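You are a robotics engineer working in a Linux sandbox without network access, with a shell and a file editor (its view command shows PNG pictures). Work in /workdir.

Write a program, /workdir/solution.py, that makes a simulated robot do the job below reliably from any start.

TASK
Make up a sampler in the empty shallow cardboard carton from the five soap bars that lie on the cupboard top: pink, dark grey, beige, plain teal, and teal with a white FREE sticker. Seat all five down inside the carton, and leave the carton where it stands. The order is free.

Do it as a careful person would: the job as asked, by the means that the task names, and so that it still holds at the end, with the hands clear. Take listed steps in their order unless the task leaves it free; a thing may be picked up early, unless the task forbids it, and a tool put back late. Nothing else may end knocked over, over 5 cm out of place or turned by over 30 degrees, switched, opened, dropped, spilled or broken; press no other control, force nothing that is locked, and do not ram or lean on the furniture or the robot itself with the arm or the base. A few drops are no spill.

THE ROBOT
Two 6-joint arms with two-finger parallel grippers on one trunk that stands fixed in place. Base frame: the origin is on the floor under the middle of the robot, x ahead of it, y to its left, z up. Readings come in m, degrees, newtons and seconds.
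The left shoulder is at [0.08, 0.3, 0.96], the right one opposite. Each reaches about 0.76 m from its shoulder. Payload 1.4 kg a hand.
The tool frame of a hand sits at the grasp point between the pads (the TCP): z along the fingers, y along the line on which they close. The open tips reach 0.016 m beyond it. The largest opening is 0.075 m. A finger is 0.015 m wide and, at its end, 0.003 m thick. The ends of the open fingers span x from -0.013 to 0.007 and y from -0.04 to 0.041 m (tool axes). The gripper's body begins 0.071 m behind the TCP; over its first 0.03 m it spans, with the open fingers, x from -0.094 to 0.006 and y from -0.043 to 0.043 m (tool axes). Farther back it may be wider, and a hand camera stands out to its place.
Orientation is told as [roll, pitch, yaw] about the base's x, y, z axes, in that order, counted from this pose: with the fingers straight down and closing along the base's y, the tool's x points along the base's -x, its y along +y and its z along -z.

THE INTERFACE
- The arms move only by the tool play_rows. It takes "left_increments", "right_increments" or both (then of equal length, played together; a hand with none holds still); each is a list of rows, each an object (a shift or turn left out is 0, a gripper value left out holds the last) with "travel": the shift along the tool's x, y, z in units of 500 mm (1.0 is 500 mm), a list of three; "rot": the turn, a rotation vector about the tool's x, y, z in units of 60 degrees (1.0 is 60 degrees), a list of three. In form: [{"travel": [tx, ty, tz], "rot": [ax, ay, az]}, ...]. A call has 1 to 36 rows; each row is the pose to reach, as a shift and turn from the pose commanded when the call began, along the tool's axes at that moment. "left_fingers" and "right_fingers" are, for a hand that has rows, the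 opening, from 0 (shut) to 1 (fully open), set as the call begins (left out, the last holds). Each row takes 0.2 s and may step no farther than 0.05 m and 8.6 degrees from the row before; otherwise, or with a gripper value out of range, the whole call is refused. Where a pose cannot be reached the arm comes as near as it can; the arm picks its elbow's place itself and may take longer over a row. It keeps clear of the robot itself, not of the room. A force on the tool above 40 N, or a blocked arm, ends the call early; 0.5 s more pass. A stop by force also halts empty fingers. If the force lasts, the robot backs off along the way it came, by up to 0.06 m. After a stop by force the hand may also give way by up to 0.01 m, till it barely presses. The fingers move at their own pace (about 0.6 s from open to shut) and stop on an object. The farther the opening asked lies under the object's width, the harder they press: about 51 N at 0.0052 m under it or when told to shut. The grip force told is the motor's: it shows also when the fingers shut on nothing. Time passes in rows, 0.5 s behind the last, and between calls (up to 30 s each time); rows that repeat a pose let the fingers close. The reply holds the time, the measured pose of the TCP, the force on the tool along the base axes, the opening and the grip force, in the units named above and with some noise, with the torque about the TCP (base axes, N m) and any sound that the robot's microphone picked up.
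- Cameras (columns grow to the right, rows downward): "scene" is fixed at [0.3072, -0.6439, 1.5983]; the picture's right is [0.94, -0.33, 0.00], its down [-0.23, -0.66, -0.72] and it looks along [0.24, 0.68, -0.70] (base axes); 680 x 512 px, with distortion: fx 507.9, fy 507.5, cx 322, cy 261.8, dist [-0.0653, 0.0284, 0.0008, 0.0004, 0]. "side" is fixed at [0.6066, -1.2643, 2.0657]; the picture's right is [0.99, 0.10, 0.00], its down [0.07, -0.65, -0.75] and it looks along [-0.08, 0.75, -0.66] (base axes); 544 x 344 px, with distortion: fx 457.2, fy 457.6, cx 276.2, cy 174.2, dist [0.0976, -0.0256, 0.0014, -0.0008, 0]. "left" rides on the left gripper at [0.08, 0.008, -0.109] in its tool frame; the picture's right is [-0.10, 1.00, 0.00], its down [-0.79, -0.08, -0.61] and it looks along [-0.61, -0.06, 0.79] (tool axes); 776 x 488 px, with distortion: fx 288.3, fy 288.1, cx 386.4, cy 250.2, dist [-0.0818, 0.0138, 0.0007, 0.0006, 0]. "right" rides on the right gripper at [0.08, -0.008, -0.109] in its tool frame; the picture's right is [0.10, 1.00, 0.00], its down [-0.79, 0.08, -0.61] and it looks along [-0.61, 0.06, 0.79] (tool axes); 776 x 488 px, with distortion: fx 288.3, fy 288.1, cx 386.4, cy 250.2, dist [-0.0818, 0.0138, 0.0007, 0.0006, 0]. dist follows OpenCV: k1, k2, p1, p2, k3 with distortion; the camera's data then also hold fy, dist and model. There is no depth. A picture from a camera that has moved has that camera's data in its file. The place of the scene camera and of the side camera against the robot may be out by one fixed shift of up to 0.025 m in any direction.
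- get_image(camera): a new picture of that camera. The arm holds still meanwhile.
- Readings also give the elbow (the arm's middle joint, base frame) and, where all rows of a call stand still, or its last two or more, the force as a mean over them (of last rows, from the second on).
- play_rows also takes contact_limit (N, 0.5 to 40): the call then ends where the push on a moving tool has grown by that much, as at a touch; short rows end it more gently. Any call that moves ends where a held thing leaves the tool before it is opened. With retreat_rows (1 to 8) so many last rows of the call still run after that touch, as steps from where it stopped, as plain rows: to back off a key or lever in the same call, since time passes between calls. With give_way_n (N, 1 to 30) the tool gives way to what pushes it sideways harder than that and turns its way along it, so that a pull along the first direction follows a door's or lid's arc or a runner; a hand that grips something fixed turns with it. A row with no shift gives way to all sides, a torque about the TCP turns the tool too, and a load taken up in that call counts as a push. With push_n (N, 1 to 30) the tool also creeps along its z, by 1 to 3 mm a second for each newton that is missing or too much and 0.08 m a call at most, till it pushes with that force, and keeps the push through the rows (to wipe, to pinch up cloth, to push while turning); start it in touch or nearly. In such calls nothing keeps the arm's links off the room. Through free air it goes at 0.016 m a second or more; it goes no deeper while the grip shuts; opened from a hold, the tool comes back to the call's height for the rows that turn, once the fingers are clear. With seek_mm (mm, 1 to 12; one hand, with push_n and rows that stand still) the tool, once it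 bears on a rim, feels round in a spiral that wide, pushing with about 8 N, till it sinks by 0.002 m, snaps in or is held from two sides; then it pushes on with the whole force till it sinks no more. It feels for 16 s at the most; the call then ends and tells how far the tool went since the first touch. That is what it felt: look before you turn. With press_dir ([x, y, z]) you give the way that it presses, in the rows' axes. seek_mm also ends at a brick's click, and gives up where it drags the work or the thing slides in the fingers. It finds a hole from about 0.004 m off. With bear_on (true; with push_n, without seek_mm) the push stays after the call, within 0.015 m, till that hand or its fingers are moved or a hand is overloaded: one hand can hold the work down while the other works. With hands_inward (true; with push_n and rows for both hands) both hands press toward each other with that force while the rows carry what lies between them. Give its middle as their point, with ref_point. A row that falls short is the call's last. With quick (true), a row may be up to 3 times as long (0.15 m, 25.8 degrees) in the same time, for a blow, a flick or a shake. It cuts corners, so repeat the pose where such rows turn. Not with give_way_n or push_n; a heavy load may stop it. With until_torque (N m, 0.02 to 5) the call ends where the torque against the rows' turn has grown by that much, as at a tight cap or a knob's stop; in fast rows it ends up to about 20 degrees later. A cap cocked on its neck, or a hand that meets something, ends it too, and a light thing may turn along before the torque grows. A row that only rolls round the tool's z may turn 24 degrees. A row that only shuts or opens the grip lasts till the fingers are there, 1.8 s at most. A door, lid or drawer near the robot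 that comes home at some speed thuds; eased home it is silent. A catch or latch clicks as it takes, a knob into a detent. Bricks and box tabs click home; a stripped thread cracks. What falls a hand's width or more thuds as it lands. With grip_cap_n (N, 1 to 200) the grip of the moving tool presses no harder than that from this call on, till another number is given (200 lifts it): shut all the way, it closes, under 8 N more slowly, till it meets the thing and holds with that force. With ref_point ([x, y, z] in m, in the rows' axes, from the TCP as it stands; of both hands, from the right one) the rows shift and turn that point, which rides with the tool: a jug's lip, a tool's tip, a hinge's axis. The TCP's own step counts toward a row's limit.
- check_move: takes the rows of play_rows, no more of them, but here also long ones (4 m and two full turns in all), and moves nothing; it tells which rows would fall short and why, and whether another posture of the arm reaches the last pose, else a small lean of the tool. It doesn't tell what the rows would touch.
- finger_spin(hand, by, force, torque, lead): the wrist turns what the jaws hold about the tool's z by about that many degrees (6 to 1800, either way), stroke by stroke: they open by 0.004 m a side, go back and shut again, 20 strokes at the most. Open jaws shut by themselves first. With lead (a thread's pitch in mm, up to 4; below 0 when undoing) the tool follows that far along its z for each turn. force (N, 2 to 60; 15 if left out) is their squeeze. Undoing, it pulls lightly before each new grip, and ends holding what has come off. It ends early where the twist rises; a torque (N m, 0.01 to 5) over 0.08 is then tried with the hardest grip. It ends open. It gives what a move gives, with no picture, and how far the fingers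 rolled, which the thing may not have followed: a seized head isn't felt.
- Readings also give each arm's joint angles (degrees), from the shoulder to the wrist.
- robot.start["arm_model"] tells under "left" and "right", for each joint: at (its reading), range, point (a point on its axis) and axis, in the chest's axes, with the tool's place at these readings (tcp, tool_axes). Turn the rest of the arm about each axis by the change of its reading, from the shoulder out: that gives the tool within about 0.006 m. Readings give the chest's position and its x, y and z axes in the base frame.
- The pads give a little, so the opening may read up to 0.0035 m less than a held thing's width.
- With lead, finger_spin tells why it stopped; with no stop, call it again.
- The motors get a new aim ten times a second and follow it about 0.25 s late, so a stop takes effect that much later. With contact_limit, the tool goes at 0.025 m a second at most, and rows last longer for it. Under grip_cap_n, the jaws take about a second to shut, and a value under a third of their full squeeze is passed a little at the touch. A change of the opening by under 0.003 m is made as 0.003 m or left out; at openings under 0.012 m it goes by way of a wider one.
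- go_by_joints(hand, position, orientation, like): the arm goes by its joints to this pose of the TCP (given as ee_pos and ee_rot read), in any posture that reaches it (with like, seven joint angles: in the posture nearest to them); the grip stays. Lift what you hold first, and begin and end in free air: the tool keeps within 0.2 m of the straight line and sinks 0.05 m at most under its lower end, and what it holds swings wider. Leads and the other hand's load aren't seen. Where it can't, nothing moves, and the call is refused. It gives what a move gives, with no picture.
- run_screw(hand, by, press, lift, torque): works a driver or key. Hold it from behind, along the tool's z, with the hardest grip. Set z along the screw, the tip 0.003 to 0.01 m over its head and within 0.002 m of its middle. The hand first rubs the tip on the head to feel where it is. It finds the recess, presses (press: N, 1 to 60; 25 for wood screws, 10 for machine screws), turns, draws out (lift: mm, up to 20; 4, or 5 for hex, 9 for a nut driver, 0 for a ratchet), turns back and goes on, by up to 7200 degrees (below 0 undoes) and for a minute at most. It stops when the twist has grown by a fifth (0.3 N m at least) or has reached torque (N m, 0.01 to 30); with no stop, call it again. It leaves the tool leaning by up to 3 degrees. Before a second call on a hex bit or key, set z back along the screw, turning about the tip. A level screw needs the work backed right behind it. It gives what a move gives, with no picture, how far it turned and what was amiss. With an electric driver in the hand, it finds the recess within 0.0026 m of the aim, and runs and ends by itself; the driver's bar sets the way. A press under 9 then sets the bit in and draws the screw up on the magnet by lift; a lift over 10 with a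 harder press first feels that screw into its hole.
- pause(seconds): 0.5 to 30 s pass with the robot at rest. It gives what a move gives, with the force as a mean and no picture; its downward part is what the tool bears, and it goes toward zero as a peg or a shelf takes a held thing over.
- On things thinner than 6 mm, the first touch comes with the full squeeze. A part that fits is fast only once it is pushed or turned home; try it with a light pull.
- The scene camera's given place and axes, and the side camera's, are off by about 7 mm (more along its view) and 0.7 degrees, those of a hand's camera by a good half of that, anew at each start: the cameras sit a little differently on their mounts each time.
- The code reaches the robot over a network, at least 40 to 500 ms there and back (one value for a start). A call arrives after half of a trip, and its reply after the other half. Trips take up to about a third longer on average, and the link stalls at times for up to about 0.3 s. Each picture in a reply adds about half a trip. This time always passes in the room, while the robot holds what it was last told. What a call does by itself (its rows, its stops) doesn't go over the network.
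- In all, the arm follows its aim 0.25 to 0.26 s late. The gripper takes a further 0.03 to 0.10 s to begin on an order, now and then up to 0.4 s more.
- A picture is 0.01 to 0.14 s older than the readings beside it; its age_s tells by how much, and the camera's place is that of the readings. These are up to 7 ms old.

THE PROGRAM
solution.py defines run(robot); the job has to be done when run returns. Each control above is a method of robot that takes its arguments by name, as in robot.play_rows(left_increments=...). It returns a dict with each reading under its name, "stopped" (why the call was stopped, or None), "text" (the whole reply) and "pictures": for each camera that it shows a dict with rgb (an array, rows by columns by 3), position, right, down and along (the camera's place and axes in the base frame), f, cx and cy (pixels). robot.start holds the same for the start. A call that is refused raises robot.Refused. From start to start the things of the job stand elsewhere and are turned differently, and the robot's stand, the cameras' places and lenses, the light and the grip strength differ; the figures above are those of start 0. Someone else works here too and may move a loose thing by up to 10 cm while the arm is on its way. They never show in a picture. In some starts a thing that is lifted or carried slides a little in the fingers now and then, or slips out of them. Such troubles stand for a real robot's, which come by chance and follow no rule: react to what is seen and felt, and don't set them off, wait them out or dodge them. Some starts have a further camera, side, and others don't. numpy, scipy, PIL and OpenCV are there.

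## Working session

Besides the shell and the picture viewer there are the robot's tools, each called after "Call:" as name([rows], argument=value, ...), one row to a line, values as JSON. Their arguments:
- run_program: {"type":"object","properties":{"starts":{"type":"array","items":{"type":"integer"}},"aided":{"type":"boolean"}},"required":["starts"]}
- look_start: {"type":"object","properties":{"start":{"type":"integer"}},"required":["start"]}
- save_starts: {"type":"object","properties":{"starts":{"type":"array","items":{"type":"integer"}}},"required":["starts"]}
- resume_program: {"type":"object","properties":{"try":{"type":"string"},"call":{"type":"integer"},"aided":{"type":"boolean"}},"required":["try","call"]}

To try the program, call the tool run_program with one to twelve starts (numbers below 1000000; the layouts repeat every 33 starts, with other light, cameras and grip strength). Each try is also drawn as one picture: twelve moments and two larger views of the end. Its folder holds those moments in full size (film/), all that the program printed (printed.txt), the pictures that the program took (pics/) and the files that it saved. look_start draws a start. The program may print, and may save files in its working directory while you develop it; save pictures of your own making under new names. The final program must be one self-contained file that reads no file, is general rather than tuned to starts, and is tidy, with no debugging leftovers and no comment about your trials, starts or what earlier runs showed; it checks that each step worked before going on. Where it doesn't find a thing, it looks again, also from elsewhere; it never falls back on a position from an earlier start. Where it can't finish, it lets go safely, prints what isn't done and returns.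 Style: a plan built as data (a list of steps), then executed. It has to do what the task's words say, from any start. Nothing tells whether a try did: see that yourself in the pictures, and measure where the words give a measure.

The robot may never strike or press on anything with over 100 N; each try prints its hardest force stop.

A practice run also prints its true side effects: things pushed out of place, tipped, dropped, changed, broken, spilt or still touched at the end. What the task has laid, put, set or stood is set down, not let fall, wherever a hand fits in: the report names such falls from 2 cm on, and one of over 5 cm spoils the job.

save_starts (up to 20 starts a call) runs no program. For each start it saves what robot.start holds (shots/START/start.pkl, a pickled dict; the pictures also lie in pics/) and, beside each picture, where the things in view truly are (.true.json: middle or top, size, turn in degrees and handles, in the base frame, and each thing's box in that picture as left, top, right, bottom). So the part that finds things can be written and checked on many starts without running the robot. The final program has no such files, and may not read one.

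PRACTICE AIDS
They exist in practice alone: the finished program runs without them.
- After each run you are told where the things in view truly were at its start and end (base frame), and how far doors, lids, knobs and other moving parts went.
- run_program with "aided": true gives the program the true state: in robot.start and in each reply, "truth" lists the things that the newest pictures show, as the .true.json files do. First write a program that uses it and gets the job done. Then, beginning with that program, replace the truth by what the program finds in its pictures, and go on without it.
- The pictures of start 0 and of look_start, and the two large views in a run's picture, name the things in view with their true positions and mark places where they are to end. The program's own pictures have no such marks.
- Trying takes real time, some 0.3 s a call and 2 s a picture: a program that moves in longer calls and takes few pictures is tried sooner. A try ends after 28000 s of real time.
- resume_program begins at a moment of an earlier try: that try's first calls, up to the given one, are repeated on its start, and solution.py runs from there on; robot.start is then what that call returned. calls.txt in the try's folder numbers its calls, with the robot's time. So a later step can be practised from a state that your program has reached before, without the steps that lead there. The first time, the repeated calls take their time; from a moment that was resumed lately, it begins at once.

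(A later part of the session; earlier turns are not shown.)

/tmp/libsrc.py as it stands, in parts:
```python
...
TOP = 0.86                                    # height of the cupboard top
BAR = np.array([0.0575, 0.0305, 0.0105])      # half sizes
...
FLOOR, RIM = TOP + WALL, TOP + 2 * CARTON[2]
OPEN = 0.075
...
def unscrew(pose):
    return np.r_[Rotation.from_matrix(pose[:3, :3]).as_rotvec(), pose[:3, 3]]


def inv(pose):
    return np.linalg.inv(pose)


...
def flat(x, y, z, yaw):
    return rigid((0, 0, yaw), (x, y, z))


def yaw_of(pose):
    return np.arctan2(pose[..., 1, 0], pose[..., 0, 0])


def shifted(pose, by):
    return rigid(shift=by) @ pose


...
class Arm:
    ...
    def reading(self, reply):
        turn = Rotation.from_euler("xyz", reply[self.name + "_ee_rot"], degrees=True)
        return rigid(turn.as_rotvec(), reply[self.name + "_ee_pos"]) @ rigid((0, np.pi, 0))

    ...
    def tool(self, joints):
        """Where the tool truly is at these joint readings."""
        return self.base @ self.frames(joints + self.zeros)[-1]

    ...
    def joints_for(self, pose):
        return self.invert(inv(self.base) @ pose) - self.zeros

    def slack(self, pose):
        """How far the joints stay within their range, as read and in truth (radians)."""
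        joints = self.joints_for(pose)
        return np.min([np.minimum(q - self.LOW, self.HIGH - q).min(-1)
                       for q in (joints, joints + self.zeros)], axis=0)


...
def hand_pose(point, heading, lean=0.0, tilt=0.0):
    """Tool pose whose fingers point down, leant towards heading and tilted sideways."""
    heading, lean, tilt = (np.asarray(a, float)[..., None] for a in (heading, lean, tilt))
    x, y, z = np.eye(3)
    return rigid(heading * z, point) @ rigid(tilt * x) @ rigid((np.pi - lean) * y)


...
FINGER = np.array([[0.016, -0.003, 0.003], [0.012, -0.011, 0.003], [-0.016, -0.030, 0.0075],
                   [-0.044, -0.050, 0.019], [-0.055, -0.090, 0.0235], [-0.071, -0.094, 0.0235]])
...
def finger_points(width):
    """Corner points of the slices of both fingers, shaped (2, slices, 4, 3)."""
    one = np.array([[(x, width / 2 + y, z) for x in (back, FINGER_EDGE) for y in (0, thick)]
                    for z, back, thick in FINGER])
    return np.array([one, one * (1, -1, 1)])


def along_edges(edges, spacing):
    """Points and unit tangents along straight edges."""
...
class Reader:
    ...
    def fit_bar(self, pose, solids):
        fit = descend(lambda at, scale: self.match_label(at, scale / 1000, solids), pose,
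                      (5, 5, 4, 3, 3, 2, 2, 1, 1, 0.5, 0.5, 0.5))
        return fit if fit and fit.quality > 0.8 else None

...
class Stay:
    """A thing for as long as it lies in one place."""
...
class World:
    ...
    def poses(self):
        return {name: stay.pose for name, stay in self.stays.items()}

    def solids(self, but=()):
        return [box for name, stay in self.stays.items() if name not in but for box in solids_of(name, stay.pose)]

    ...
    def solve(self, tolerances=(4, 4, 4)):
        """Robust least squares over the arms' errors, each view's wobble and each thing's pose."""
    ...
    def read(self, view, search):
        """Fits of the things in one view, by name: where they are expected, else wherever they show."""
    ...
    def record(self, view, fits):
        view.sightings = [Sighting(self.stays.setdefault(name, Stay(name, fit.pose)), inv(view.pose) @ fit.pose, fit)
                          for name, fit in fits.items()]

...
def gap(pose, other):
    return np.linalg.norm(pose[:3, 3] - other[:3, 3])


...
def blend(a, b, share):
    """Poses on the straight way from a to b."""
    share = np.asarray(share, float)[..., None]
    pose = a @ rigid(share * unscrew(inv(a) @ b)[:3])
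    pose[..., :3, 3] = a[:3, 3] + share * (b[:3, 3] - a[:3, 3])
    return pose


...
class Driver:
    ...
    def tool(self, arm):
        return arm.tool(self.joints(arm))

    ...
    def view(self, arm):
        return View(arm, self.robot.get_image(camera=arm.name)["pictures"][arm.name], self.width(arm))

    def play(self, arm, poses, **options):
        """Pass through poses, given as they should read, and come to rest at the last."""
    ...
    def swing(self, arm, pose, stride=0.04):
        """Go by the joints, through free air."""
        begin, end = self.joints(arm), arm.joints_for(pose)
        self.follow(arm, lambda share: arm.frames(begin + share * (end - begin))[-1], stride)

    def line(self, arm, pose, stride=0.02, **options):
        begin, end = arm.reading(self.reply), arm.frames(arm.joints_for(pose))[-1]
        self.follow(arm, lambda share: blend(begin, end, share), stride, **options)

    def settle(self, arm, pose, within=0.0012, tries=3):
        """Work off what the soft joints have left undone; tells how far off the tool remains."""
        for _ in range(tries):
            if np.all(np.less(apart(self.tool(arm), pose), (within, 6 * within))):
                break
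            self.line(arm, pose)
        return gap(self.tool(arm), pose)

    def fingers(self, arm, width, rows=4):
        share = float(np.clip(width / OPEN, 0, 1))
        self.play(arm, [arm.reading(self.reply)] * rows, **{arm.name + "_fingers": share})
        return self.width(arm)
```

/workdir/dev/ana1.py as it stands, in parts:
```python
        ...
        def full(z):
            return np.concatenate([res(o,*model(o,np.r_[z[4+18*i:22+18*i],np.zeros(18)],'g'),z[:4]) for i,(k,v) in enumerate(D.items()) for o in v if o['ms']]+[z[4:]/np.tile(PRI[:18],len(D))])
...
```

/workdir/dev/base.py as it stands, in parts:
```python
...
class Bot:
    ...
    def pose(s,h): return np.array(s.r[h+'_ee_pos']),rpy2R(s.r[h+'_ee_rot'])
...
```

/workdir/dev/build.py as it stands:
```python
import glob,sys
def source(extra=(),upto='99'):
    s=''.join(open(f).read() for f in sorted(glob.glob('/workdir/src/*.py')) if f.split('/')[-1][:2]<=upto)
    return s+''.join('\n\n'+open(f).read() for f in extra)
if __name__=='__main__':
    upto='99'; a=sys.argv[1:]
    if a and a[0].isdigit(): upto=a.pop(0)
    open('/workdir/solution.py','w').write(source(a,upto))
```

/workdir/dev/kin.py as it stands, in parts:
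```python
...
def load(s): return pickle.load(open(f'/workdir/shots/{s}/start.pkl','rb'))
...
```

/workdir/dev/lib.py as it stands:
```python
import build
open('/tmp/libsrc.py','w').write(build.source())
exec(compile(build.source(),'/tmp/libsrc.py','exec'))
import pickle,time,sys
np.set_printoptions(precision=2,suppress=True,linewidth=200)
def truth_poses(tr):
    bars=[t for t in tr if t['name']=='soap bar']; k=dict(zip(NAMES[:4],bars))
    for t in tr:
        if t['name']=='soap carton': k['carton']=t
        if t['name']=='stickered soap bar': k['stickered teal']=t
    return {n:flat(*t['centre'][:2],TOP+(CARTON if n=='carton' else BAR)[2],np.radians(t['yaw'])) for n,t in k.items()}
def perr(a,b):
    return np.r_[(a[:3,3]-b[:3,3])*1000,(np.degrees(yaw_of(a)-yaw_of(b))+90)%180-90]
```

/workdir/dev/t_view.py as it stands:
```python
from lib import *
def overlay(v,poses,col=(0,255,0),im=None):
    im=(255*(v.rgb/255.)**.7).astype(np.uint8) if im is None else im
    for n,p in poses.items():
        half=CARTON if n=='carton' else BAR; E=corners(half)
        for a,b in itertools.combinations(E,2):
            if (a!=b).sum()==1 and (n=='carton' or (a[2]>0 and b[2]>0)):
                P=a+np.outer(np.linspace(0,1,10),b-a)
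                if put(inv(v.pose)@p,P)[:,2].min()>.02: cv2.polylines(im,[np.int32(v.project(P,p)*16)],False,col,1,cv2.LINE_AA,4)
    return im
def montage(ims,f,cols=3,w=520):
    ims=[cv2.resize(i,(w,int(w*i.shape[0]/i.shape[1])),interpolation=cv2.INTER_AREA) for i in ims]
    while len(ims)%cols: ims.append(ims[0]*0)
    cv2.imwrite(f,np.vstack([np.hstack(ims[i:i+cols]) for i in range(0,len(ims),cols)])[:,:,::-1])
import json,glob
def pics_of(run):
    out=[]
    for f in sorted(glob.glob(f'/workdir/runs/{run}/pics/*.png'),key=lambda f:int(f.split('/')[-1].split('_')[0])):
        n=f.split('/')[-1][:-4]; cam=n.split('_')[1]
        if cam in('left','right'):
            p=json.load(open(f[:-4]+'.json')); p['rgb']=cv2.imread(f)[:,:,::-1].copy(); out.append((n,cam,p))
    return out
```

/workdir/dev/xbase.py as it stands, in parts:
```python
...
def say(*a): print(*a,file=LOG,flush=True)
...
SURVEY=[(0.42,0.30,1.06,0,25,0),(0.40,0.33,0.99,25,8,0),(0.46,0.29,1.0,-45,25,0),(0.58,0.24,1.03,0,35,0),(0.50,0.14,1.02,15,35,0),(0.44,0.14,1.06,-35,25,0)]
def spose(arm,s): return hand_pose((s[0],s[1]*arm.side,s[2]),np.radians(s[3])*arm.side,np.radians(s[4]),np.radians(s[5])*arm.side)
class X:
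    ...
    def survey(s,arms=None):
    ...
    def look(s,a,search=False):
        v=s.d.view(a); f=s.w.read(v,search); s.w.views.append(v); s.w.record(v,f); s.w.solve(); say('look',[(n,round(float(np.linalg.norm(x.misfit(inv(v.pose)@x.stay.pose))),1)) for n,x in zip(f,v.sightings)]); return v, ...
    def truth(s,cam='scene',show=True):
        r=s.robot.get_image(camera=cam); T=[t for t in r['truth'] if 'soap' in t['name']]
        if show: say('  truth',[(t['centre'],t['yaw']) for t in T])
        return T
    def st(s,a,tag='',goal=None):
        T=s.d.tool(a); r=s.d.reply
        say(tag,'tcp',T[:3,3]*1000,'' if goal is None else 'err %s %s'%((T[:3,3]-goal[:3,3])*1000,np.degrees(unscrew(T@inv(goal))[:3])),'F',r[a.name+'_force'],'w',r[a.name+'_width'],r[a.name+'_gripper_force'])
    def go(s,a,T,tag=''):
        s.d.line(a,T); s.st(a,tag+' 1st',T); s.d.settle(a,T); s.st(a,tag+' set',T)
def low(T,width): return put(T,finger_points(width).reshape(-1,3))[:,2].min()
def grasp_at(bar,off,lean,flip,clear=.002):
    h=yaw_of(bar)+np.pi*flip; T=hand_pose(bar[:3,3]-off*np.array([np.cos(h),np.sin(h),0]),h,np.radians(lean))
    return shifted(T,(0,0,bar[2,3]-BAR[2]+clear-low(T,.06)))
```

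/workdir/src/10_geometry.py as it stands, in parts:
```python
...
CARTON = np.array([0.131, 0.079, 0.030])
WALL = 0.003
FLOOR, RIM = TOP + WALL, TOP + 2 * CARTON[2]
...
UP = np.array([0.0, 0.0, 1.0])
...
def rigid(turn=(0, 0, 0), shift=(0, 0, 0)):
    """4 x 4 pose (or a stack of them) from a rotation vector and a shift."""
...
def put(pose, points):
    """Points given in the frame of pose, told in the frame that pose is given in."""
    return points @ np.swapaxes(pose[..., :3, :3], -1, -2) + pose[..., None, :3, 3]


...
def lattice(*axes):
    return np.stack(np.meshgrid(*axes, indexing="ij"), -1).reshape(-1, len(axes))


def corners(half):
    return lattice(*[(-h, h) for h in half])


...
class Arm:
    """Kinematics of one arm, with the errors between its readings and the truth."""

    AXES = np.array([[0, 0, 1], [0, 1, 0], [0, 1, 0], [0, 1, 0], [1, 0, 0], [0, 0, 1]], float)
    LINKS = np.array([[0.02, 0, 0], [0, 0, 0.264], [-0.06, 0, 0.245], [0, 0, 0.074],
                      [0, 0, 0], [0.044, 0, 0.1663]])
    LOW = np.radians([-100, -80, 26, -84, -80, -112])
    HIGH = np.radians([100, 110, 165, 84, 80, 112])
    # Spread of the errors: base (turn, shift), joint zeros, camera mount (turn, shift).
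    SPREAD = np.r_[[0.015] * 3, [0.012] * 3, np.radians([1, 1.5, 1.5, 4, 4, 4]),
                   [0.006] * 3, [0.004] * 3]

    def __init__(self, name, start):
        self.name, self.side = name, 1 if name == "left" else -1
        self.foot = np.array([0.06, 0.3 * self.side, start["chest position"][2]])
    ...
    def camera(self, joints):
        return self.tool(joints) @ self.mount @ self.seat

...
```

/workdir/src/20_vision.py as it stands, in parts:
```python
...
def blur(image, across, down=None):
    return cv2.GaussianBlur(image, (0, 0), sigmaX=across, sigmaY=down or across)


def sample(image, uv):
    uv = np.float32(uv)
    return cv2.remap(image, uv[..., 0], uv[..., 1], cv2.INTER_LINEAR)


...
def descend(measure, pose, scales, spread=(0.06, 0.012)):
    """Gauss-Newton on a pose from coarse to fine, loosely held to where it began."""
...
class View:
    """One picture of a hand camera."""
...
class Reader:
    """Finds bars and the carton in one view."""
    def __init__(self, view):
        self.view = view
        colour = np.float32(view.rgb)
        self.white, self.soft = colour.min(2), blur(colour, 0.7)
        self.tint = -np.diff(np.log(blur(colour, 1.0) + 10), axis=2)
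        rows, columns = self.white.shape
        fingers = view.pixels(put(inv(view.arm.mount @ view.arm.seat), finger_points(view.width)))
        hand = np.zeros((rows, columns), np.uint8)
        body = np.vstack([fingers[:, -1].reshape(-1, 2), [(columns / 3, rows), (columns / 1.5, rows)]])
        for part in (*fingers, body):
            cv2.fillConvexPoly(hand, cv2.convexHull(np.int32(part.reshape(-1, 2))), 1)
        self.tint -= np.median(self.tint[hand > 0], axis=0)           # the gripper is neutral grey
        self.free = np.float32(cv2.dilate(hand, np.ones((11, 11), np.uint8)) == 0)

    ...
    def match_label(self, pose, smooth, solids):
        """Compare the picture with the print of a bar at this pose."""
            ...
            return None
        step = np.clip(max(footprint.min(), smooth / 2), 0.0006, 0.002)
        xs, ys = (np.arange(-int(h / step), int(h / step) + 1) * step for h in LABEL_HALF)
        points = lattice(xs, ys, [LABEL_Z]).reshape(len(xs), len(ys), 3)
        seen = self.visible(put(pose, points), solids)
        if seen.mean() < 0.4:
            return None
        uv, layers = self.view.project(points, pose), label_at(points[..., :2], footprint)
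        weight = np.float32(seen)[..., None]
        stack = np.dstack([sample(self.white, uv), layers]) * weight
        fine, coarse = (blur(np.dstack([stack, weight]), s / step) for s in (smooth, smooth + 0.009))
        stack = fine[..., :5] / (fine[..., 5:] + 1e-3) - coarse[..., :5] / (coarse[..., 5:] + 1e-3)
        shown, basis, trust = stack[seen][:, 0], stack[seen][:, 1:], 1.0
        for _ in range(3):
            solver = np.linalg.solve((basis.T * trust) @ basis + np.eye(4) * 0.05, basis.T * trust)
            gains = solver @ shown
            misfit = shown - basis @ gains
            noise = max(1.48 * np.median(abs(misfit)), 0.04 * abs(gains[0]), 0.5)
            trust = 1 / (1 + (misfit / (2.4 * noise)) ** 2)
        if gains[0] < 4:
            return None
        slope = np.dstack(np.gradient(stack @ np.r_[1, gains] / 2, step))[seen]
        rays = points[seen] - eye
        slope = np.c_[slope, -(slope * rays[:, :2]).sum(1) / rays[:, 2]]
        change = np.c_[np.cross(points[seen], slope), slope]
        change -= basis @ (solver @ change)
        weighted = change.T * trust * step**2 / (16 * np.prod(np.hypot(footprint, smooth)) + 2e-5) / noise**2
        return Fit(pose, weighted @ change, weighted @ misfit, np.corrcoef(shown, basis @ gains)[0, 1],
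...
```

View /workdir/view/a.png

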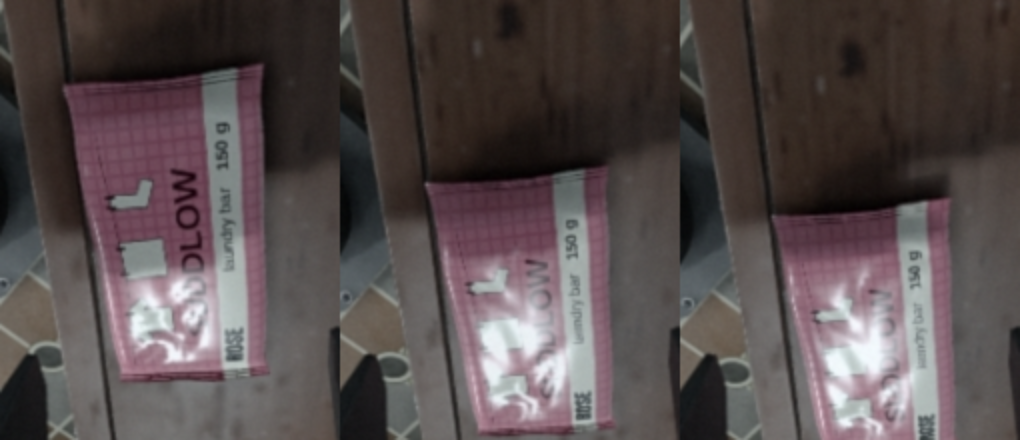

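```bash
cd /workdir/src && python3 - <<'EOF'
s=open('20_vision.py').read()
s=s.replace("self.white, self.soft = colour.min(2), blur(colour, 0.7)","self.white, self.soft = colour.min(2) - 0.4 * colour.max(2), blur(colour, 0.7)")
a=s.index("        weight = np.float32(seen)[..., None]\n"); b=s.index("        if gains[0] < 4:")
s=s[:a]+'''        white, printed = sample(self.white, uv), seen & (layers[..., 0] > 0.6)
        if printed.any():
            glare = np.float32(white > 1.2 * np.percentile(white[printed], 40) + 5)
            seen &= blur(glare, 0.003 / step) < 0.08 + 30 * smooth**1.2
        if seen.mean() < 0.35:
            return None
        weight = np.float32(seen)[..., None]
        stack = np.dstack([white, layers, weight]) * weight
        fine, coarse = (blur(stack, s / step) for s in (smooth, smooth + 0.009))
        stack = fine[..., :5] / (fine[..., 5:] + 1e-3) - coarse[..., :5] / (coarse[..., 5:] + 1e-3)
        shown, basis, trust = stack[seen][:, 0], stack[seen][:, 1:], 1.0
        for _ in range(3):
            solver = np.linalg.solve((basis.T * trust) @ basis + np.eye(4) * 0.05, basis.T * trust)
            gains = solver @ shown
            misfit = shown - basis @ gains
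            noise = max(1.48 * np.median(abs(misfit)), 0.04 * abs(gains[0]), 0.4)
            trust = 1 / (1 + (misfit / (2.4 * noise)) ** 2)
'''+s[b:]
s=s.replace("if gains[0] < 4:","if gains[0] < 3:")
open('20_vision.py','w').write(s)
EOF
cd ../dev; cat > t3.py <<'EOF'
from t_view import *
w,P=pickle.load(open('/tmp/w0.pkl','rb')); arms={a.name:a for a in w.arms}
V=w.views+[View(arms[c],p,.075) for n,c,p in P[12:]]
rng=np.random.default_rng(0); bad=[]
for i in(0,1,2,3,6,8,10,12,15,18):
    v=V[i]; r=Reader(v); out=[]
    for n,s in w.stays.items():
        if n=='carton': continue
        fit=lambda p:descend(lambda at,sc:r.match_label(at,sc/1000,w.solids(but=[n])),p,(5,5,4,3,3,2,2,1,1,.5,.5,.5))
        f=fit(s.pose)
        if f:
            out.append((n[:5],'%.2f/%.1f'%(f.quality,gap(f.pose,s.pose)*1000)))
            for k in range(8):
                g=fit(s.pose@flat(*rng.normal(0,.02,2),0,np.pi*(k%2)+rng.normal(0,.2)))
                if g and (gap(g.pose,f.pose)>.006 or k%2): bad.append((round(g.quality,2),n[:4],k%2,round(gap(g.pose,f.pose)*1000)))
    print(i,out)
print(sorted(bad)[::-1][:12])
EOF
python3 t3.py | sed 's/np.float64//g'
```

```text
0 [('plain', '0.96/3.2'), ('pink', '0.95/1.9'), ('beige', '0.95/4.3'), ('stick', '0.94/4.3')]
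1 [('pink', '0.96/1.3'), ('beige', '0.95/4.4')]
2 [('plain', '0.96/3.9'), ('pink', '0.93/2.4'), ('beige', '0.95/2.5')]
3 [('plain', '0.97/0.5'), ('beige', '0.94/7.0')]
6 [('plain', '0.92/2.1'), ('dark ', '0.93/0.4'), ('stick', '0.94/3.0')]
8 [('dark ', '0.94/2.0'), ('stick', '0.96/4.4')]
10 [('dark ', '0.93/2.3'), ('stick', '0.94/4.5')]
12 [('pink', '0.94/2.1')]
15 [('plain', '0.97/1.1'), ('pink', '0.60/6.0'), ('beige', '0.95/7.1')]
18 [('plain', '0.97/0.7'), ('pink', '0.68/2.2'), ('beige', '0.95/1.4')]
[((0.96), 'plai', 0, 7), ((0.7), 'stic', 1, 70), ((0.67), 'stic', 1, 53), ((0.61), 'dark', 0, 19), ((0.57), 'stic', 1, 24), ((0.46), 'stic', 0, 13), ((0.46), 'beig', 1, 12), ((0.43), 'pink', 0, 17), ((0.39), 'pink', 0, 11), ((0.37), 'plai', 1, 9), ((0.34), 'pink', 0, 12), ((0.31), 'pink', 1, 23)]
```

```bash
cd /workdir/dev && cat > x2.py <<'EOF'
def run(robot):
    x=X(robot); d=x.d; w=x.w; L,R=x.L,x.R
    x.survey([L])
    def tr(n):
        T=x.truth('scene',False); p=w.poses()[n][:3,3]; t=min(T,key=lambda t:np.linalg.norm(t['centre'][:2]-p[:2])+(1 if ('carton' in t['name'])!=(n=='carton') else 0)); c=[t for t in T if 'carton' in t['name']][0]
        say('  truth',t['centre'],t['yaw'],'carton',c['centre'],c['yaw'])
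    def rel(v,n=1):
        r=L.reading(d.reply); d.play(L,[shifted(r,np.array(v)*(k+1)/n) for k in range(n)])
    bar=w.poses()['plain teal']; d.fingers(L,.03)
    T=hand_pose(bar[:3,3]+(-.004,0,0),0,np.radians(48)); T=shifted(T,(0,0,TOP+.021-low(T,.03)))
    d.swing(L,shifted(T,(-.06,0,.08))); x.look(L); x.go(L,shifted(T,(0,0,.003)),'over teal')
    for press in(.022,.012,.015):
        rel((0,0,-press),2); x.st(L,'pressed',T)
        rel((-.014,0,0),3); x.st(L,'dragged',T); tr('plain teal')
    d.line(L,shifted(d.tool(L),(-.03,0,.10))); d.fingers(L,OPEN)
    bar=w.poses()['beige']; G=max((grasp_at(bar,.03,28,f) for f in(0,1)),key=L.slack); H=shifted(G,(-.01,0,.09))
    d.swing(L,H); x.look(L); bar=w.poses()['beige']; G=max((grasp_at(bar,.03,28,f) for f in(0,1)),key=L.slack)
    x.go(L,shifted(G,(0,0,.02)),'pre'); x.go(L,G,'grasp'); say('width',d.fingers(L,0)); x.go(L,H,'lift')
    v=d.view(L); exp=d.tool(L)@inv(G)@bar; f=Reader(v).fit_bar(exp,[])
    if f: e=unscrew(inv(exp)@f.pose); say('in hand',np.degrees(e[:3]),e[3:]*1000,round(f.quality,2),f.name)
    C=w.poses()['carton']; C=C if C[0,0]>0 else C@flat(0,0,0,np.pi)
    goal=C@flat(-.05,0,FLOOR+BAR[2]-C[2,3],0); P=grasp_at(goal,.03,28,0); say('slack',np.degrees(L.slack(P)),np.degrees(L.slack(shifted(P,(0,0,.075)))))
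    d.swing(L,shifted(P,(-.01,0,.08))); x.look(L); x.go(L,shifted(P,(0,0,.07)),'over'); x.go(L,shifted(P,(0,0,.015)),'pre'); x.go(L,P,'down')
    d.fingers(L,.068); x.st(L,'opened',P); d.line(L,shifted(P,(-.01,0,.08))); w.stays['beige']=Stay('beige',goal); tr('beige'); x.look(L)
    say('placed',unscrew(inv(goal)@w.poses()['beige'])*1000)
    # push it sideways against the wall with shut fingers
    d.fingers(L,0)
    def tip(u,v,lean=28):
        T=hand_pose((C@flat(u,v,0,0))[:3,3],yaw_of(C),np.radians(lean)); return shifted(T,(0,0,FLOOR+.004-low(T,0)))
    d.line(L,shifted(tip(-.058,.043),(0,0,.07))); x.go(L,shifted(tip(-.058,.043),(0,0,.045)),'beside'); x.go(L,tip(-.058,.043),'beside'); tr('beige')
    for v in(.02,0,-.008,-.014,-.02):
        d.line(L,tip(-.058,v),.008); x.st(L,'push %.3f'%v,tip(-.058,v)); tr('beige')
    d.line(L,tip(-.058,.0)); d.line(L,shifted(tip(-.058,.0),(-.01,0,.09))); x.look(L)
    say('now',unscrew(inv(w.poses()['carton'])@w.poses()['beige'])*1000)
EOF
python3 build.py xbase.py x2.py
```

```text
(no output)
```

Call:
run_program(starts=[0], aided=true)

```text
start 0: the program ran to its end; ended at 118 s after 91 calls; force stops 0; side effects: carton oat is still touched; stock oat is still touched; picture: runs/006_start0/film.png
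truly, at the start (base frame, m): soap bar middle [0.476, 0.223, 0.87], turned 94.0 degrees; soap carton middle [0.67, 0.019, 0.891], turned 8.0 degrees; soap bar middle [0.494, -0.327, 0.87], turned -94.0 degrees; soap bar middle [0.586, 0.347, 0.87], turned 12.0 degrees; soap bar middle [0.726, 0.278, 0.87], turned -88.0 degrees; stickered soap bar middle [0.606, -0.298, 0.87], turned 69.0 degrees; right cupboard door middle [0.431, -0.424, 0.67], turned to 0.0 degrees (shut 0.0, open 108.0); left cupboard door middle [0.431, 0.124, 0.67], turned to 0.0 degrees (shut 0.0, open 108.0); kitchen scale tare button middle [0.514, -0.565, 0.879], slid to -0.0 (shut 0.0, open 0.002); kitchen scale middle [0.6, -0.51, 0.869], turned -90.0 degrees; rubber stamp middle [0.802, -0.35, 0.899], turned -90.0 degrees
truly, at the end (base frame, m): soap bar middle [0.476, 0.223, 0.87], turned 94.0 degrees; soap carton middle [0.637, 0.042, 0.891], turned 2.0 degrees; soap bar middle [0.494, -0.327, 0.87], turned -94.0 degrees; soap bar middle [0.592, 0.038, 0.875], turned 7.0 degrees; soap bar middle [0.725, 0.278, 0.87], turned -90.0 degrees; stickered soap bar middle [0.606, -0.298, 0.87], turned 69.0 degrees; left cupboard door middle [0.431, 0.124, 0.67], turned to 0.0 degrees (shut 0.0, open 108.0); kitchen scale tare button middle [0.514, -0.565, 0.879], slid to -0.0 (shut 0.0, open 0.002); kitchen scale middle [0.6, -0.51, 0.869], turned -90.0 degrees; right cupboard door middle [0.431, -0.424, 0.67], turned to 0.0 degrees (shut 0.0, open 108.0)
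truly, parts that move: right cupboard door turns from 0 (shut) to 108 (open) degrees: 0 at the start, 0 to 0 on the way, 0 at the end; left cupboard door turns from 0 (shut) to 108 (open) degrees: 0 at the start, 0 to 0 on the way, 0 at the end; kitchen scale tare button slides from 0 (shut) to 2 (open) mm: -0 at the start, -0 to -0 on the way, -0 at the end
```

```bash
cd /workdir/runs/006_start0 && cut -c1-170 log.txt
```

```text
survey 9s ['ptbc', 'pbc', 'ptbc', 'tbc', 'ptbc', 'tdc']
look [('plain teal', 1.2), ('carton', 1.9)]
over teal 1st tcp [731.5 266.7 915.7] err [ 1.6 -2.  15.8] [-0.3 -2.3  0. ] F [-0.4, -0.7, 2.3] w 0.0297 0.0
over teal set tcp [722.5 269.3 896.8] err [-7.4  0.6 -3.1] [-0.   1.1  0.1] F [-4.3, -0.2, 1.4] w 0.0297 0.0
pressed tcp [733.3 267.9 895.2] err [ 3.5 -0.8 -1.7] [-0.2 -2.8 -0.1] F [-1.2, 1.1, 1.6] w 0.0297 0.1
dragged tcp [724.1 269.4 895. ] err [-5.8  0.7 -1.9] [-0.2 -3.2  0.1] F [7.5, -0.6, 3.3] w 0.0297 0.1
  truth [0.727, 0.278, 0.87] -89.0 carton [0.67, 0.019, 0.891] 8.0
pressed tcp [727.9 269.3 894.4] err [-2.   0.6 -2.6] [-0.3 -4.9 -0. ] F [5.8, -0.9, 4.8] w 0.0297 0.1
dragged tcp [714.8 269.8 894.5] err [-15.1   1.   -2.4] [-0.2 -4.9  0.1] F [6.5, -0.9, 4.5] w 0.0297 0.0
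  truth [0.727, 0.278, 0.87] -89.0 carton [0.67, 0.019, 0.891] 8.0
pressed tcp [719.8 269.2 893.1] err [-10.1   0.5  -3.8] [-0.3 -7.2  0. ] F [0.8, 0.4, 5.2] w 0.0297 0.1
dragged tcp [707.  269.5 893.3] err [-22.8   0.8  -3.6] [-0.3 -7.1  0. ] F [4.6, -0.9, 5.1] w 0.0297 0.1
  truth [0.727, 0.278, 0.87] -89.0 carton [0.67, 0.019, 0.891] 8.0
look [('plain teal', 4.2), ('beige', 1.4), ('carton', 2.5)]
pre 1st tcp [565.6 335.3 911.9] err [-0.2  0.5 12.5] [ 0.1 -1.3  0. ] F [0.1, -0.2, 1.1] w 0.0751 0.1
pre set tcp [566.9 335.2 899.4] err [ 1.1  0.4 -0.1] [-0.1 -0.1  0.2] F [-2.3, -0.6, -0.8] w 0.0751 0.1
grasp 1st tcp [568.1 333.8 885.5] err [ 2.3 -1.   6.1] [ 0.1 -0.7 -0.2] F [-4.6, -0.8, 1.7] w 0.0751 0.0
grasp set tcp [565.9 335.6 879.2] err [ 0.1  0.8 -0.2] [-0.  -0.1 -0.1] F [-0.9, 1.2, 1.5] w 0.0751 0.2
width 0.0605
lift 1st tcp [551.5 334.6 944.9] err [ -5.   -0.1 -24.5] [-0.2  3.5 -0.1] F [2.2, -0.4, -2.9] w 0.0605 50.9
lift set tcp [556.  334.5 970.9] err [-0.6 -0.2  1.5] [-0.1 -0.3  0. ] F [5.7, 0.5, 0.8] w 0.0605 50.6
slack -12.239214888208762 -12.239214888208762
look [('pink', 3.6), ('plain teal', 1.8), ('carton', 1.6)]
over 1st tcp [542.6  33.  941.4] err [-53.4  30.8 -11.1] [ 0.  -1.3 -0.1] F [2.5, -2.8, 2.1] w 0.0605 51.2
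over set tcp [546.7  32.5 938.2] err [-49.3  30.2 -14.2] [-0.6 -1.4 -0.1] F [-5.0, 1.7, 9.0] w 0.0605 51.1
pre 1st tcp [567.8  26.3 880.1] err [-28.2  24.  -17.4] [ 0.1 -1.6  0.6] F [-3.5, 2.0, 4.5] w 0.0605 50.8
pre set tcp [554.4  26.8 880.3] err [-41.6  24.5 -17.1] [-0.1  1.6  0.1] F [-1.3, 1.0, 2.5] w 0.0605 51.1
down 1st tcp [553.6  25.4 879.3] err [-42.4  23.1  -3.1] [-0.   1.6 -0. ] F [-3.5, 2.4, 6.2] w 0.0605 50.9
down set tcp [563.8  21.6 878. ] err [-32.2  19.3  -4.5] [-0.1 -0.8 -0.7] F [-3.4, 2.3, 13.0] w 0.0605 50.8
opened tcp [566.2  20.2 876.9] err [-29.8  17.9  -5.6] [-0.3 -1.4 -0.4] F [-2.5, 2.3, 11.7] w 0.0678 2.1
  truth [0.579, 0.038, 0.874] 6.0 carton [0.64, 0.028, 0.891] 7.0
look []
placed [ 0.  0. -0.  0.  0.  0.]
beside 1st tcp [570.9  67.7 917.3] err [-41.8  20.2 -12.1] [-0.3 -0.1 -0.1] F [-7.0, 1.3, -1.3] w 0.0605 51.0
beside set tcp [573.   67.7 913.4] err [-39.7  20.1 -16. ] [-0.  -0.1 -0. ] F [-3.7, 1.8, -1.5] w 0.0605 50.8
beside 1st tcp [585.9  61.8 881. ] err [-26.8  14.2  -3.4] [-0.2 -0.7 -0. ] F [-5.2, 2.5, 0.6] w 0.0605 50.6
beside set tcp [587.5  61.3 881. ] err [-25.2  13.7  -3.4] [-0.1 -1.2  0.1] F [-3.1, 1.8, 2.9] w 0.0605 51.2
  truth [0.623, 0.071, 0.876] 7.0 carton [0.637, 0.043, 0.891] 2.0
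push 0.020 tcp [585.5  57.4 880.4] err [-30.   32.7  -4. ] [ 0.4 -1.5  0.8] F [-3.3, 5.2, 4.9] w 0.0605 51.9
  truth [0.623, 0.071, 0.876] 9.0 carton [0.637, 0.043, 0.891] 2.0
push 0.000 tcp [576.8  35.3 880.4] err [-41.1  30.4  -4. ] [ 0.3 -2.4  0.6] F [0.9, 3.8, 7.5] w 0.0605 51.0
  truth [0.615, 0.05, 0.877] 8.0 carton [0.637, 0.043, 0.891] 2.0
push -0.008 tcp [576.3  33.6 879.8] err [-42.6  36.7  -4.6] [ 0.3 -2.5  0.6] F [1.5, 2.7, 10.2] w 0.0605 50.5
  truth [0.615, 0.049, 0.877] 9.0 carton [0.637, 0.043, 0.891] 2.0
push -0.014 tcp [569.4  24.3 878.4] err [-50.2  33.3  -6. ] [ 0.2 -2.   0.2] F [-1.6, 4.1, 11.8] w 0.0605 51.4
  truth [0.61, 0.038, 0.876] 8.0 carton [0.637, 0.042, 0.891] 2.0
push -0.020 tcp [570.8  21.5 877.8] err [-49.5  36.5  -6.6] [-0.2 -2.5  0.1] F [0.9, 5.3, 13.6] w 0.0605 51.1
  truth [0.61, 0.037, 0.874] 8.0 carton [0.637, 0.042, 0.891] 2.0
look []
now [  0.6  -0.6   0.9 -49.7   0.5 -16.7]
```

```bash
cd /workdir/src && sed -i 's/LOW = np.radians(\[-100, -80, 26,/LOW = np.radians([-100, -80, 31,/' 10_geometry.py && cat > 40_reach.py <<'EOF'


# ----------------------------------------------------------------------- reach and clearance

RELEASE = 0.067                               # opening at which a bar is let go
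TIP_HEIGHT = 0.002                            # of the fingertips over a gripped bar's underside
# Boxes (least corner, greatest corner) round the hand's plate, motor, camera stalk and camera.
HAND_BOXES = (((-0.096, -0.046, -0.102), (0.008, 0.046, -0.071)),
              ((-0.080, -0.036, -0.210), (-0.008, 0.036, -0.102)),
              ((-0.008, -0.018, -0.148), (0.090, 0.018, -0.123)),
              ((0.073, -0.024, -0.136), (0.105, 0.024, -0.104)))


def box_edges(low, high):
    ends = lattice(*zip(low, high))
    return [(a, b) for a, b in itertools.combinations(ends, 2) if (a != b).sum() == 1]


@functools.lru_cache(maxsize=None)
def hand_points(width):
    """Points on the edges of the hand (tool frame)."""
    fingers = finger_points(width)
    edges = [pair for finger in fingers for a, b in zip(finger, finger[1:]) for pair in zip(a, b)]
    edges += [(piece[1], piece[3]) for finger in fingers for piece in finger[2:]]
    body = [edge for box in HAND_BOXES for edge in box_edges(*box)]
    return np.vstack([fingers.reshape(-1, 3), along_edges(edges, 0.007)[0], along_edges(body, 0.012)[0],
                      *[lattice(*zip(*box)) for box in HAND_BOXES]])


BAR_POINTS = np.vstack([corners(BAR), along_edges([e for e in box_edges(-BAR, BAR) if e[0][2] == e[1][2]], 0.012)[0]])


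def clearance(points, things):
    """How far sets of points (..., n, 3) stay from things; height over them counts threefold."""
    least = np.full(points.shape[:-2], 0.05)
    for name, pose in things.items():
        half, local = CARTON if name == "carton" else BAR, put(inv(pose), points)
        beside = np.maximum(abs(local[..., 0]) - half[0], abs(local[..., 1]) - half[1])
        if name == "carton":
            beside = abs(beside + WALL / 2) - WALL / 2
        least = np.minimum(least, np.maximum(beside, 3 * (local[..., 2] - half[2])).min(-1))
    return least


def lowest(poses, points):
    return (poses[..., 2, :3] @ points.T).min(-1) + poses[..., 2, 3]


def standing(poses, points, height):
    """The poses moved up or down until the lowest of the points is at that height."""
    poses = poses.copy()
    poses[..., 2, 3] += height - lowest(poses, points)
    return poses


def squeeze(room, least, ample):
    """Cost of having little room: none from ample on, 1 at least, impossible below."""
    return np.where(room < least, np.inf, (np.maximum(ample - room, 0) / (ample - least)) ** 2)


def grip_pose(lean, offset):
    """The tool in the frame of a bar that it holds across its width, short of its middle."""
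    pose = hand_pose((-offset, 0, 0), 0, np.radians(lean))
    return standing(pose, finger_points(2 * BAR[1]).reshape(-1, 3), TIP_HEIGHT - BAR[2])


GRIPS = {(lean, offset): grip_pose(lean, offset) for lean in (0, 14, 26, 37, 46) for offset in (0, 0.018, 0.035)}
ENDS = rigid([(0, 0, 0), (0, 0, np.pi)])


def hover(arm, tools, height):
    """Poses over the given ones, drawn back towards the shoulder as far as the reach demands."""
    inward = arm.foot - tools[..., :3, 3]
    inward *= (1, 1, 0) / np.linalg.norm(inward[..., :2], axis=-1, keepdims=True)
    overs, short = tools.copy(), np.ones(len(tools), bool)
    for back in (0, 0.008, 0.016, 0.028, 0.045):
        overs[short, :3, 3] = (tools[:, :3, 3] + back * inward + height[..., None] * UP)[short]
        short[short] = arm.slack(overs[short]) < 0
    return overs, ~short


def rate(arm, tools, points, things, ground=TOP):
    """Cost of bringing the points, which ride with the tool, down to each pose, and from where."""
    cost, overs = squeeze(arm.slack(tools), 0, 0.2) * 0.6, tools.copy()
    live = np.flatnonzero(np.isfinite(cost))
    if len(live):
        heights = tools[live, 2, :3] @ points.T + tools[live, 2, 3:]
        points = points[(heights < RIM + 0.006).any(0)]
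        live = live[heights.min(1) > ground - 1e-4]
        room = clearance(put(tools[live], points), things)
        live, room = live[room >= 0.0025], room[room >= 0.0025]
    result = np.full(len(tools), np.inf)
    if len(live):
        overs[live], reached = hover(arm, tools[live], RIM + 0.014 - lowest(tools[live], points))
        way = (overs[live] - tools[live])[:, :3, 3]
        aslant = np.flatnonzero(abs(way[:, :2]).sum(1) > 0)
        for share in (0.2, 0.4, 0.6, 0.8):
            passing = put(tools[live[aslant]], points) + share * way[aslant, None]
            room[aslant] = np.minimum(room[aslant], clearance(passing, things))
        result[live] = np.where(reached, cost[live] + 2 * squeeze(room, 0.0025, 0.010), np.inf)
    return result, overs


def pick_options(arm, bar, things, twists=(0, -7, 7)):
    """For each grip: its cost, the tool's pose at the bar and the pose over it."""
    options, turns = {}, np.radians(twists)
    for key, grip in GRIPS.items():
        pivot = rigid(shift=(-key[1], 0, 0))
        bars = (bar @ ENDS[:, None] @ pivot @ rigid(np.outer(turns, UP)) @ inv(pivot)).reshape(-1, 4, 4)
        cost, overs = rate(arm, bars @ grip, hand_points(OPEN), things)
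        cost += np.tile(abs(turns), 2) * 3 + squeeze(clearance(put(bars, BAR_POINTS), things), -0.003, 0) + key[1] * 8
        best = cost.argmin()
        options[key] = cost[best], bars[best] @ grip, overs[best]
    return options


# Ways to hold a bar askew while setting it down: pitch (far end up) and roll, in degrees.
SLANTS = [(pitch, roll) for pitch in (0, 7, -7) for roll in (0, 7, -7, 14, -14, 20, -20)
          if abs(pitch) + abs(roll) <= 21]


def place_options(arm, grip, slots, things, slants=SLANTS):
    """For each slot: the cost of setting a bar down there, the tool's pose and the pose over it."""
    points = np.vstack([hand_points(RELEASE), put(inv(grip), BAR_POINTS)])
    best = np.full(len(slots), np.inf), slots.copy(), slots.copy()
    for end, (pitch, roll) in itertools.product(ENDS, np.radians(slants)):
        slant = rigid((roll, 0, 0)) @ rigid((0, -pitch, 0))
        tools = slots @ (end @ standing(slant @ grip, points, 0.0012 - BAR[2]))
        fall = BAR[0] * abs(np.sin(pitch)) + BAR[1] * abs(np.sin(roll))
        cost, overs = rate(arm, tools, points, things)
        cost += fall * 70
        better = cost < best[0]
        for kept, new in zip(best, (cost, tools, overs)):
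            kept[better] = new[better]
    return best
EOF
cd ../dev && cat >> lib.py <<'EOF'
import json,glob
def layout(s):
    out={}
    for f in sorted(glob.glob(f'/workdir/shots/{s}/pics/*.true.json'),key=lambda f:'scene' not in f):
        for t in json.load(open(f))['things']: out[(t['name'],tuple(t['centre']))]=t
    T=list(out.values()); bars=[t for t in T if t['name']=='soap bar']
    right=[t for t in bars if t['centre'][1]<0]; left=sorted([t for t in bars if t['centre'][1]>0],key=lambda t:t['centre'][0])
    k={'dark grey':right[0]}; k.update(zip(('pink','beige','plain teal'),left))
    for t in T:
        if t['name']=='soap carton': k['carton']=t
        if t['name']=='stickered soap bar': k['stickered teal']=t
    return {n:flat(*t['centre'][:2],TOP+(CARTON if n=='carton' else BAR)[2],np.radians(t['yaw'])) for n,t in k.items()}
ST0=pickle.load(open('/workdir/shots/0/start.pkl','rb'))
def ideal(): return [Arm(h,ST0) for h in('left','right')]
EOF
cat > t4.py <<'EOF'
from lib import *
A=ideal(); print(len(hand_points(OPEN)))
for beta in (0,15,30,45,60,75,90):
    r=[x for x in np.arange(.5,.8,.01) if min(o[0] for o in pick_options(A[0],flat(x,.3,TOP+BAR[2],np.radians(beta)),{}).values())<99]
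    print(beta,round(max(r),2),end=' | ')
print()
for s in range(20):
    T=layout(s); out=[]
    for n in T:
        if n=='carton': continue
        o=[(a.name[0],[k[0] for k,v in pick_options(a,T[n],{m:p for m,p in T.items() if m!=n}).items() if v[0]<99]) for a in A]
        o=[f'{h}{min(l)}-{max(l)}' for h,l in o if l]
        if not o:
            d=min((T[n][:2,3]-a.foot[:2] for a in A),key=np.linalg.norm); o=['NONE(%.2f,%.0f)'%(np.linalg.norm(d)+.06,abs((np.degrees(yaw_of(T[n])-np.arctan2(d[1],d[0]))+90)%180-90))]
        out.append(n[:5]+':'+','.join(o))
    c=T['carton']; print(s,c[:2,3],round(np.degrees(yaw_of(c))),' '.join(out))
EOF
time python3 t4.py
```

```text
512
0 0.75 | 15 0.75 | 30 0.73 | 45 0.7 | 60 0.66 | 75 0.61 | 90 0.55 | 
0 [0.67 0.02] 8 dark :r0-46 pink:l0-46 beige:l14-46 plain:NONE(0.73,86) stick:r37-46
1 [0.56 0.07] 22 dark :r14-46 pink:l0-46 beige:l0-46 plain:l37-46 stick:r14-46
2 [ 0.45 -0.04] -90 dark :r0-46 pink:l0-46 beige:l0-46 plain:NONE(0.69,74) stick:l46-46,r0-46
3 [ 0.62 -0.02] 10 dark :r0-46 pink:l0-46 beige:l14-46 plain:NONE(0.67,68) stick:r0-46
4 [ 0.62 -0.06] 165 dark :r26-37 pink:l0-46,r37-46 beige:NONE(0.61,88) plain:NONE(0.73,71) stick:r0-46
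5 [0.61 0.08] -93 dark :r0-46 pink:l0-46 beige:l0-46 plain:NONE(0.69,87) stick:r14-46
6 [0.57 0.01] 7 dark :r14-46 pink:l0-46 beige:l0-46 plain:l46-46 stick:r0-46
7 [0.51 0.04] 169 dark :r0-46 pink:l0-46 beige:l0-46,r46-46 plain:l26-46 stick:l37-46,r0-46
8 [ 0.5  -0.04] -90 dark :r0-46 pink:l0-46 beige:l26-46 plain:NONE(0.70,35) stick:r0-37
9 [ 0.57 -0.05] 38 dark :r0-46 pink:l0-46 beige:l0-46,r46-46 plain:NONE(0.69,62) stick:r0-46
10 [0.5  0.09] 151 dark :r0-46 pink:l0-46 beige:l0-46 plain:l37-46 stick:l26-46,r0-46
11 [0.54 0.03] 179 dark :r0-37 pink:l0-46 beige:l0-46 plain:NONE(0.74,31) stick:r0-46
12 [0.56 0.01] 169 dark :r0-46 pink:l0-46 beige:l0-46 plain:l26-46 stick:r0-46
13 [0.58 0.01] -20 dark :r26-46 pink:l0-46 beige:l0-46,r46-46 plain:NONE(0.73,73) stick:l37-46,r0-46
14 [0.5  0.01] -90 dark :r0-46 pink:l0-46 beige:l14-46 plain:NONE(0.68,83) stick:r0-46
15 [0.56 0.05] -3 dark :r0-46 pink:l0-46 beige:l0-46 plain:NONE(0.68,48) stick:r0-46
16 [0.63 0.05] -47 dark :r26-46 pink:l0-46 beige:l0-46 plain:NONE(0.69,40) stick:r0-46
17 [ 0.69 -0.07] -20 dark :r0-46 pink:l0-46 beige:l0-46 plain:l46-46 stick:r0-46
18 [ 0.51 -0.02] -93 dark :r0-46 pink:l0-46 beige:l0-46,r46-46 plain:l46-46 stick:r0-46
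19 [ 0.42 -0.1 ] -91 dark :NONE(0.57,89) pink:l0-46 beige:l14-46 plain:NONE(0.69,61) stick:NONE(0.40,6)
real	0m3.534s
user	0m3.507s
sys	0m0.090s
```

```bash
cd /workdir/src && cat >> 40_reach.py <<'EOF'


Shove = namedtuple("Shove", "cost over start end leave")
# Attitudes of the shut hand for a shove: heading against the arm's own, lean, roll (degrees).
ATTITUDES = np.radians(lattice(range(-60, 61, 15), (0, 15, 27, 38, 47, 54, 60), (-100, -80, -50, 0, 50, 80, 100)))


def shove_option(arm, bar, spot, travel, things):
    """The best way to slide a bar by travel, the shut fingers bearing on this spot of its side."""
    points, ground = hand_points(0.0), bar[2, 3] - BAR[2]
    axis = int(abs(spot[1]) / BAR[1] > abs(spot[0]) / BAR[0])
    outward, sideways = bar[:3, axis] * np.sign(spot[axis]), bar[:3, 1 - axis]
    contact = put(bar, np.array([[*spot, 0]]))[0]
    heading, lean, roll = ATTITUDES.T
    heading = heading + np.arctan2(*(contact - arm.foot)[1::-1])
    attitudes = hand_pose(contact, heading, lean) @ rigid(np.outer(roll, UP))
    best = Shove(np.inf, None, None, None, None)
    for height in (0.005, 0.010, 0.013):
        starts = standing(attitudes, points[:8 * len(FINGER)], ground + height)
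        placed = put(starts, points) - contact
        low = (placed[..., 2] < BAR[2] + 0.001) & (points[:, 2] > -0.05)
        depth = np.where(low, -placed @ outward, -np.inf)
        leading = depth > depth.max(1, keepdims=True) - 0.003
        beside = (placed @ sideways * leading).sum(1) / leading.sum(1)
        starts[:, :3, 3] += np.outer(depth.max(1) + 0.005, outward) - np.outer(beside, sideways)
        ends = shifted(starts, travel - 0.005 * outward - (height - 0.005) * UP)
        cost, overs = rate(arm, starts, points, things, ground)
        cost += squeeze(clearance(put(starts, points[points[:, 2] <= -0.05]), {"bar": bar}), 0.003, 0.01)
        later, leaves = rate(arm, ends, points, things, ground)
        cost += later + rate(arm, shifted(starts, travel / 2), points, things, ground)[0] + 60 * height
        cost += np.maximum(starts[:, :3, 2] @ outward, 0) * 2 + abs(starts[:, :3, 2] @ sideways)
        at = cost.argmin()
        if cost[at] < best.cost:
            best = Shove(cost[at], overs[at], starts[at], ends[at], leaves[at])
    return best
EOF
cd ../dev && cat > t5.py <<'EOF'
from lib import *
A=ideal(); a=A[0]
def drawspec(a,bar,along):
    inw=(a.foot-bar[:3,3])*(1,1,0); inw/=np.linalg.norm(inw); l=inw@bar[:3,:3]
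    spot=(along*np.sign(l[0]),-BAR[1]*np.sign(l[1])); return spot,inw
for s in (0,2,3,4,5,9,11,13,14,15,19):
    T=layout(s); bar=T['plain teal']; spot,inw=drawspec(a,bar,.03); t=time.time()
    o=shove_option(a,bar,spot,inw*.09,{'carton':T['carton']})
    print(s,round(o.cost,2),'' if o.over is None else (np.degrees(a.joints_for(o.start)).round(0),round(np.degrees(np.arccos(-o.start[2,2]))),round(lowest(o.start,hand_points(0.))-TOP,3)),round(time.time()-t,2))
for x in np.arange(.70,.77,.01):
    bar=flat(x,.3,TOP+BAR[2],np.pi/2); spot,inw=drawspec(a,bar,.03); o=shove_option(a,bar,spot,inw*.09,{}); print(round(x,2),round(o.cost,2),end=' | ')
EOF
python3 t5.py | sed 's/np.float64//g'
```

```text
0 2.36 (array([  1.,  66.,  45.,  15., -12., -89.]), 54, (0.01)) 0.07
2 1.91 (array([-16.,  68.,  35.,  39.,   1., -98.]), 38, (0.005)) 0.06
3 1.56 (array([ -3.,  57.,  54.,  32.,  -7., -90.]), 38, (0.005)) 0.07
4 2.15 (array([-12.,  70.,  40.,  17.,  12.,  89.]), 54, (0.005)) 0.06
5 1.9 (array([ -2.,  60.,  53.,  21., -10., -90.]), 47, (0.005)) 0.06
9 1.62 (array([ 6., 62., 48., 30., 40., 88.]), 54, (0.005)) 0.07
11 1.47 (array([-11.,  66.,  43.,  26., -12., -91.]), 47, (0.005)) 0.06
13 2.23 (array([ -3.,  65.,  48.,  14., -11., -88.]), 54, (0.01)) 0.06
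14 1.57 (array([ -6.,  64.,  42.,  36.,   2., -97.]), 38, (0.005)) 0.07
15 1.34 (array([-15.,  58.,  47.,  41., -20., -77.]), 38, (0.005)) 0.07
19 1.65 (array([-14.,  63.,  41.,  38.,  -9., -92.]), 38, (0.005)) 0.07
0.7 1.89 | 0.71 2.13 | 0.72 2.26 | 0.73 2.37 | 0.74 2.64 | 0.75 2.77 | 0.76 inf | 0.77 inf | 
```

```bash
cd /workdir/dev && cat > x3.py <<'EOF'
def run(robot):
    x=X(robot); d=x.d; w=x.w; L,R=x.L,x.R
    x.survey([L]); n='plain teal'
    def tr():
        T=x.truth('scene',False); p=w.poses()[n][:3,3]; t=min(T,key=lambda t:np.linalg.norm(t['centre'][:2]-p[:2]))
        say('  truth',t['centre'],t['yaw'])
    a=L; tr()
    for rep in range(2):
        bar=w.poses()[n]; things={m:p for m,p in w.poses().items() if m=='carton'}
        ok=[k for k,v in pick_options(a,bar,things).items() if v[0]<2.5]; say('grips',ok)
        if len(ok)>3: break
        inw=(a.foot-bar[:3,3])*(1,1,0); inw/=np.linalg.norm(inw); l=inw@bar[:3,:3]
        spot=(.03*np.sign(l[0]),-BAR[1]*np.sign(l[1])); o=shove_option(a,bar,spot,inw*.09,things); say('cost',o.cost,'lean',np.degrees(np.arccos(-o.start[2,2])))
        d.fingers(a,0); d.swing(a,o.over); d.settle(a,o.over,.004,1); x.st(a,'over',o.over)
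        for sh in(.5,.8,1,1): d.line(a,blend(o.over,o.start,sh)); x.st(a,'down',o.start)
        for sh in(.25,.5,.75,1): g=blend(o.start,o.end,sh); d.line(a,g,.01); x.st(a,'pull',g)
        d.line(a,o.leave); d.settle(a,o.leave,.004,1); tr()
        d.swing(a,spose(a,SURVEY[3])); v=d.view(a); f=w.read(v,True)
        if n not in f: say('lost'); break
        w.stays[n]=Stay(n,f[n].pose); w.views.append(v); w.record(v,{n:f[n]}); w.solve()
EOF
python3 build.py xbase.py x3.py
```

```text
(no output)
```

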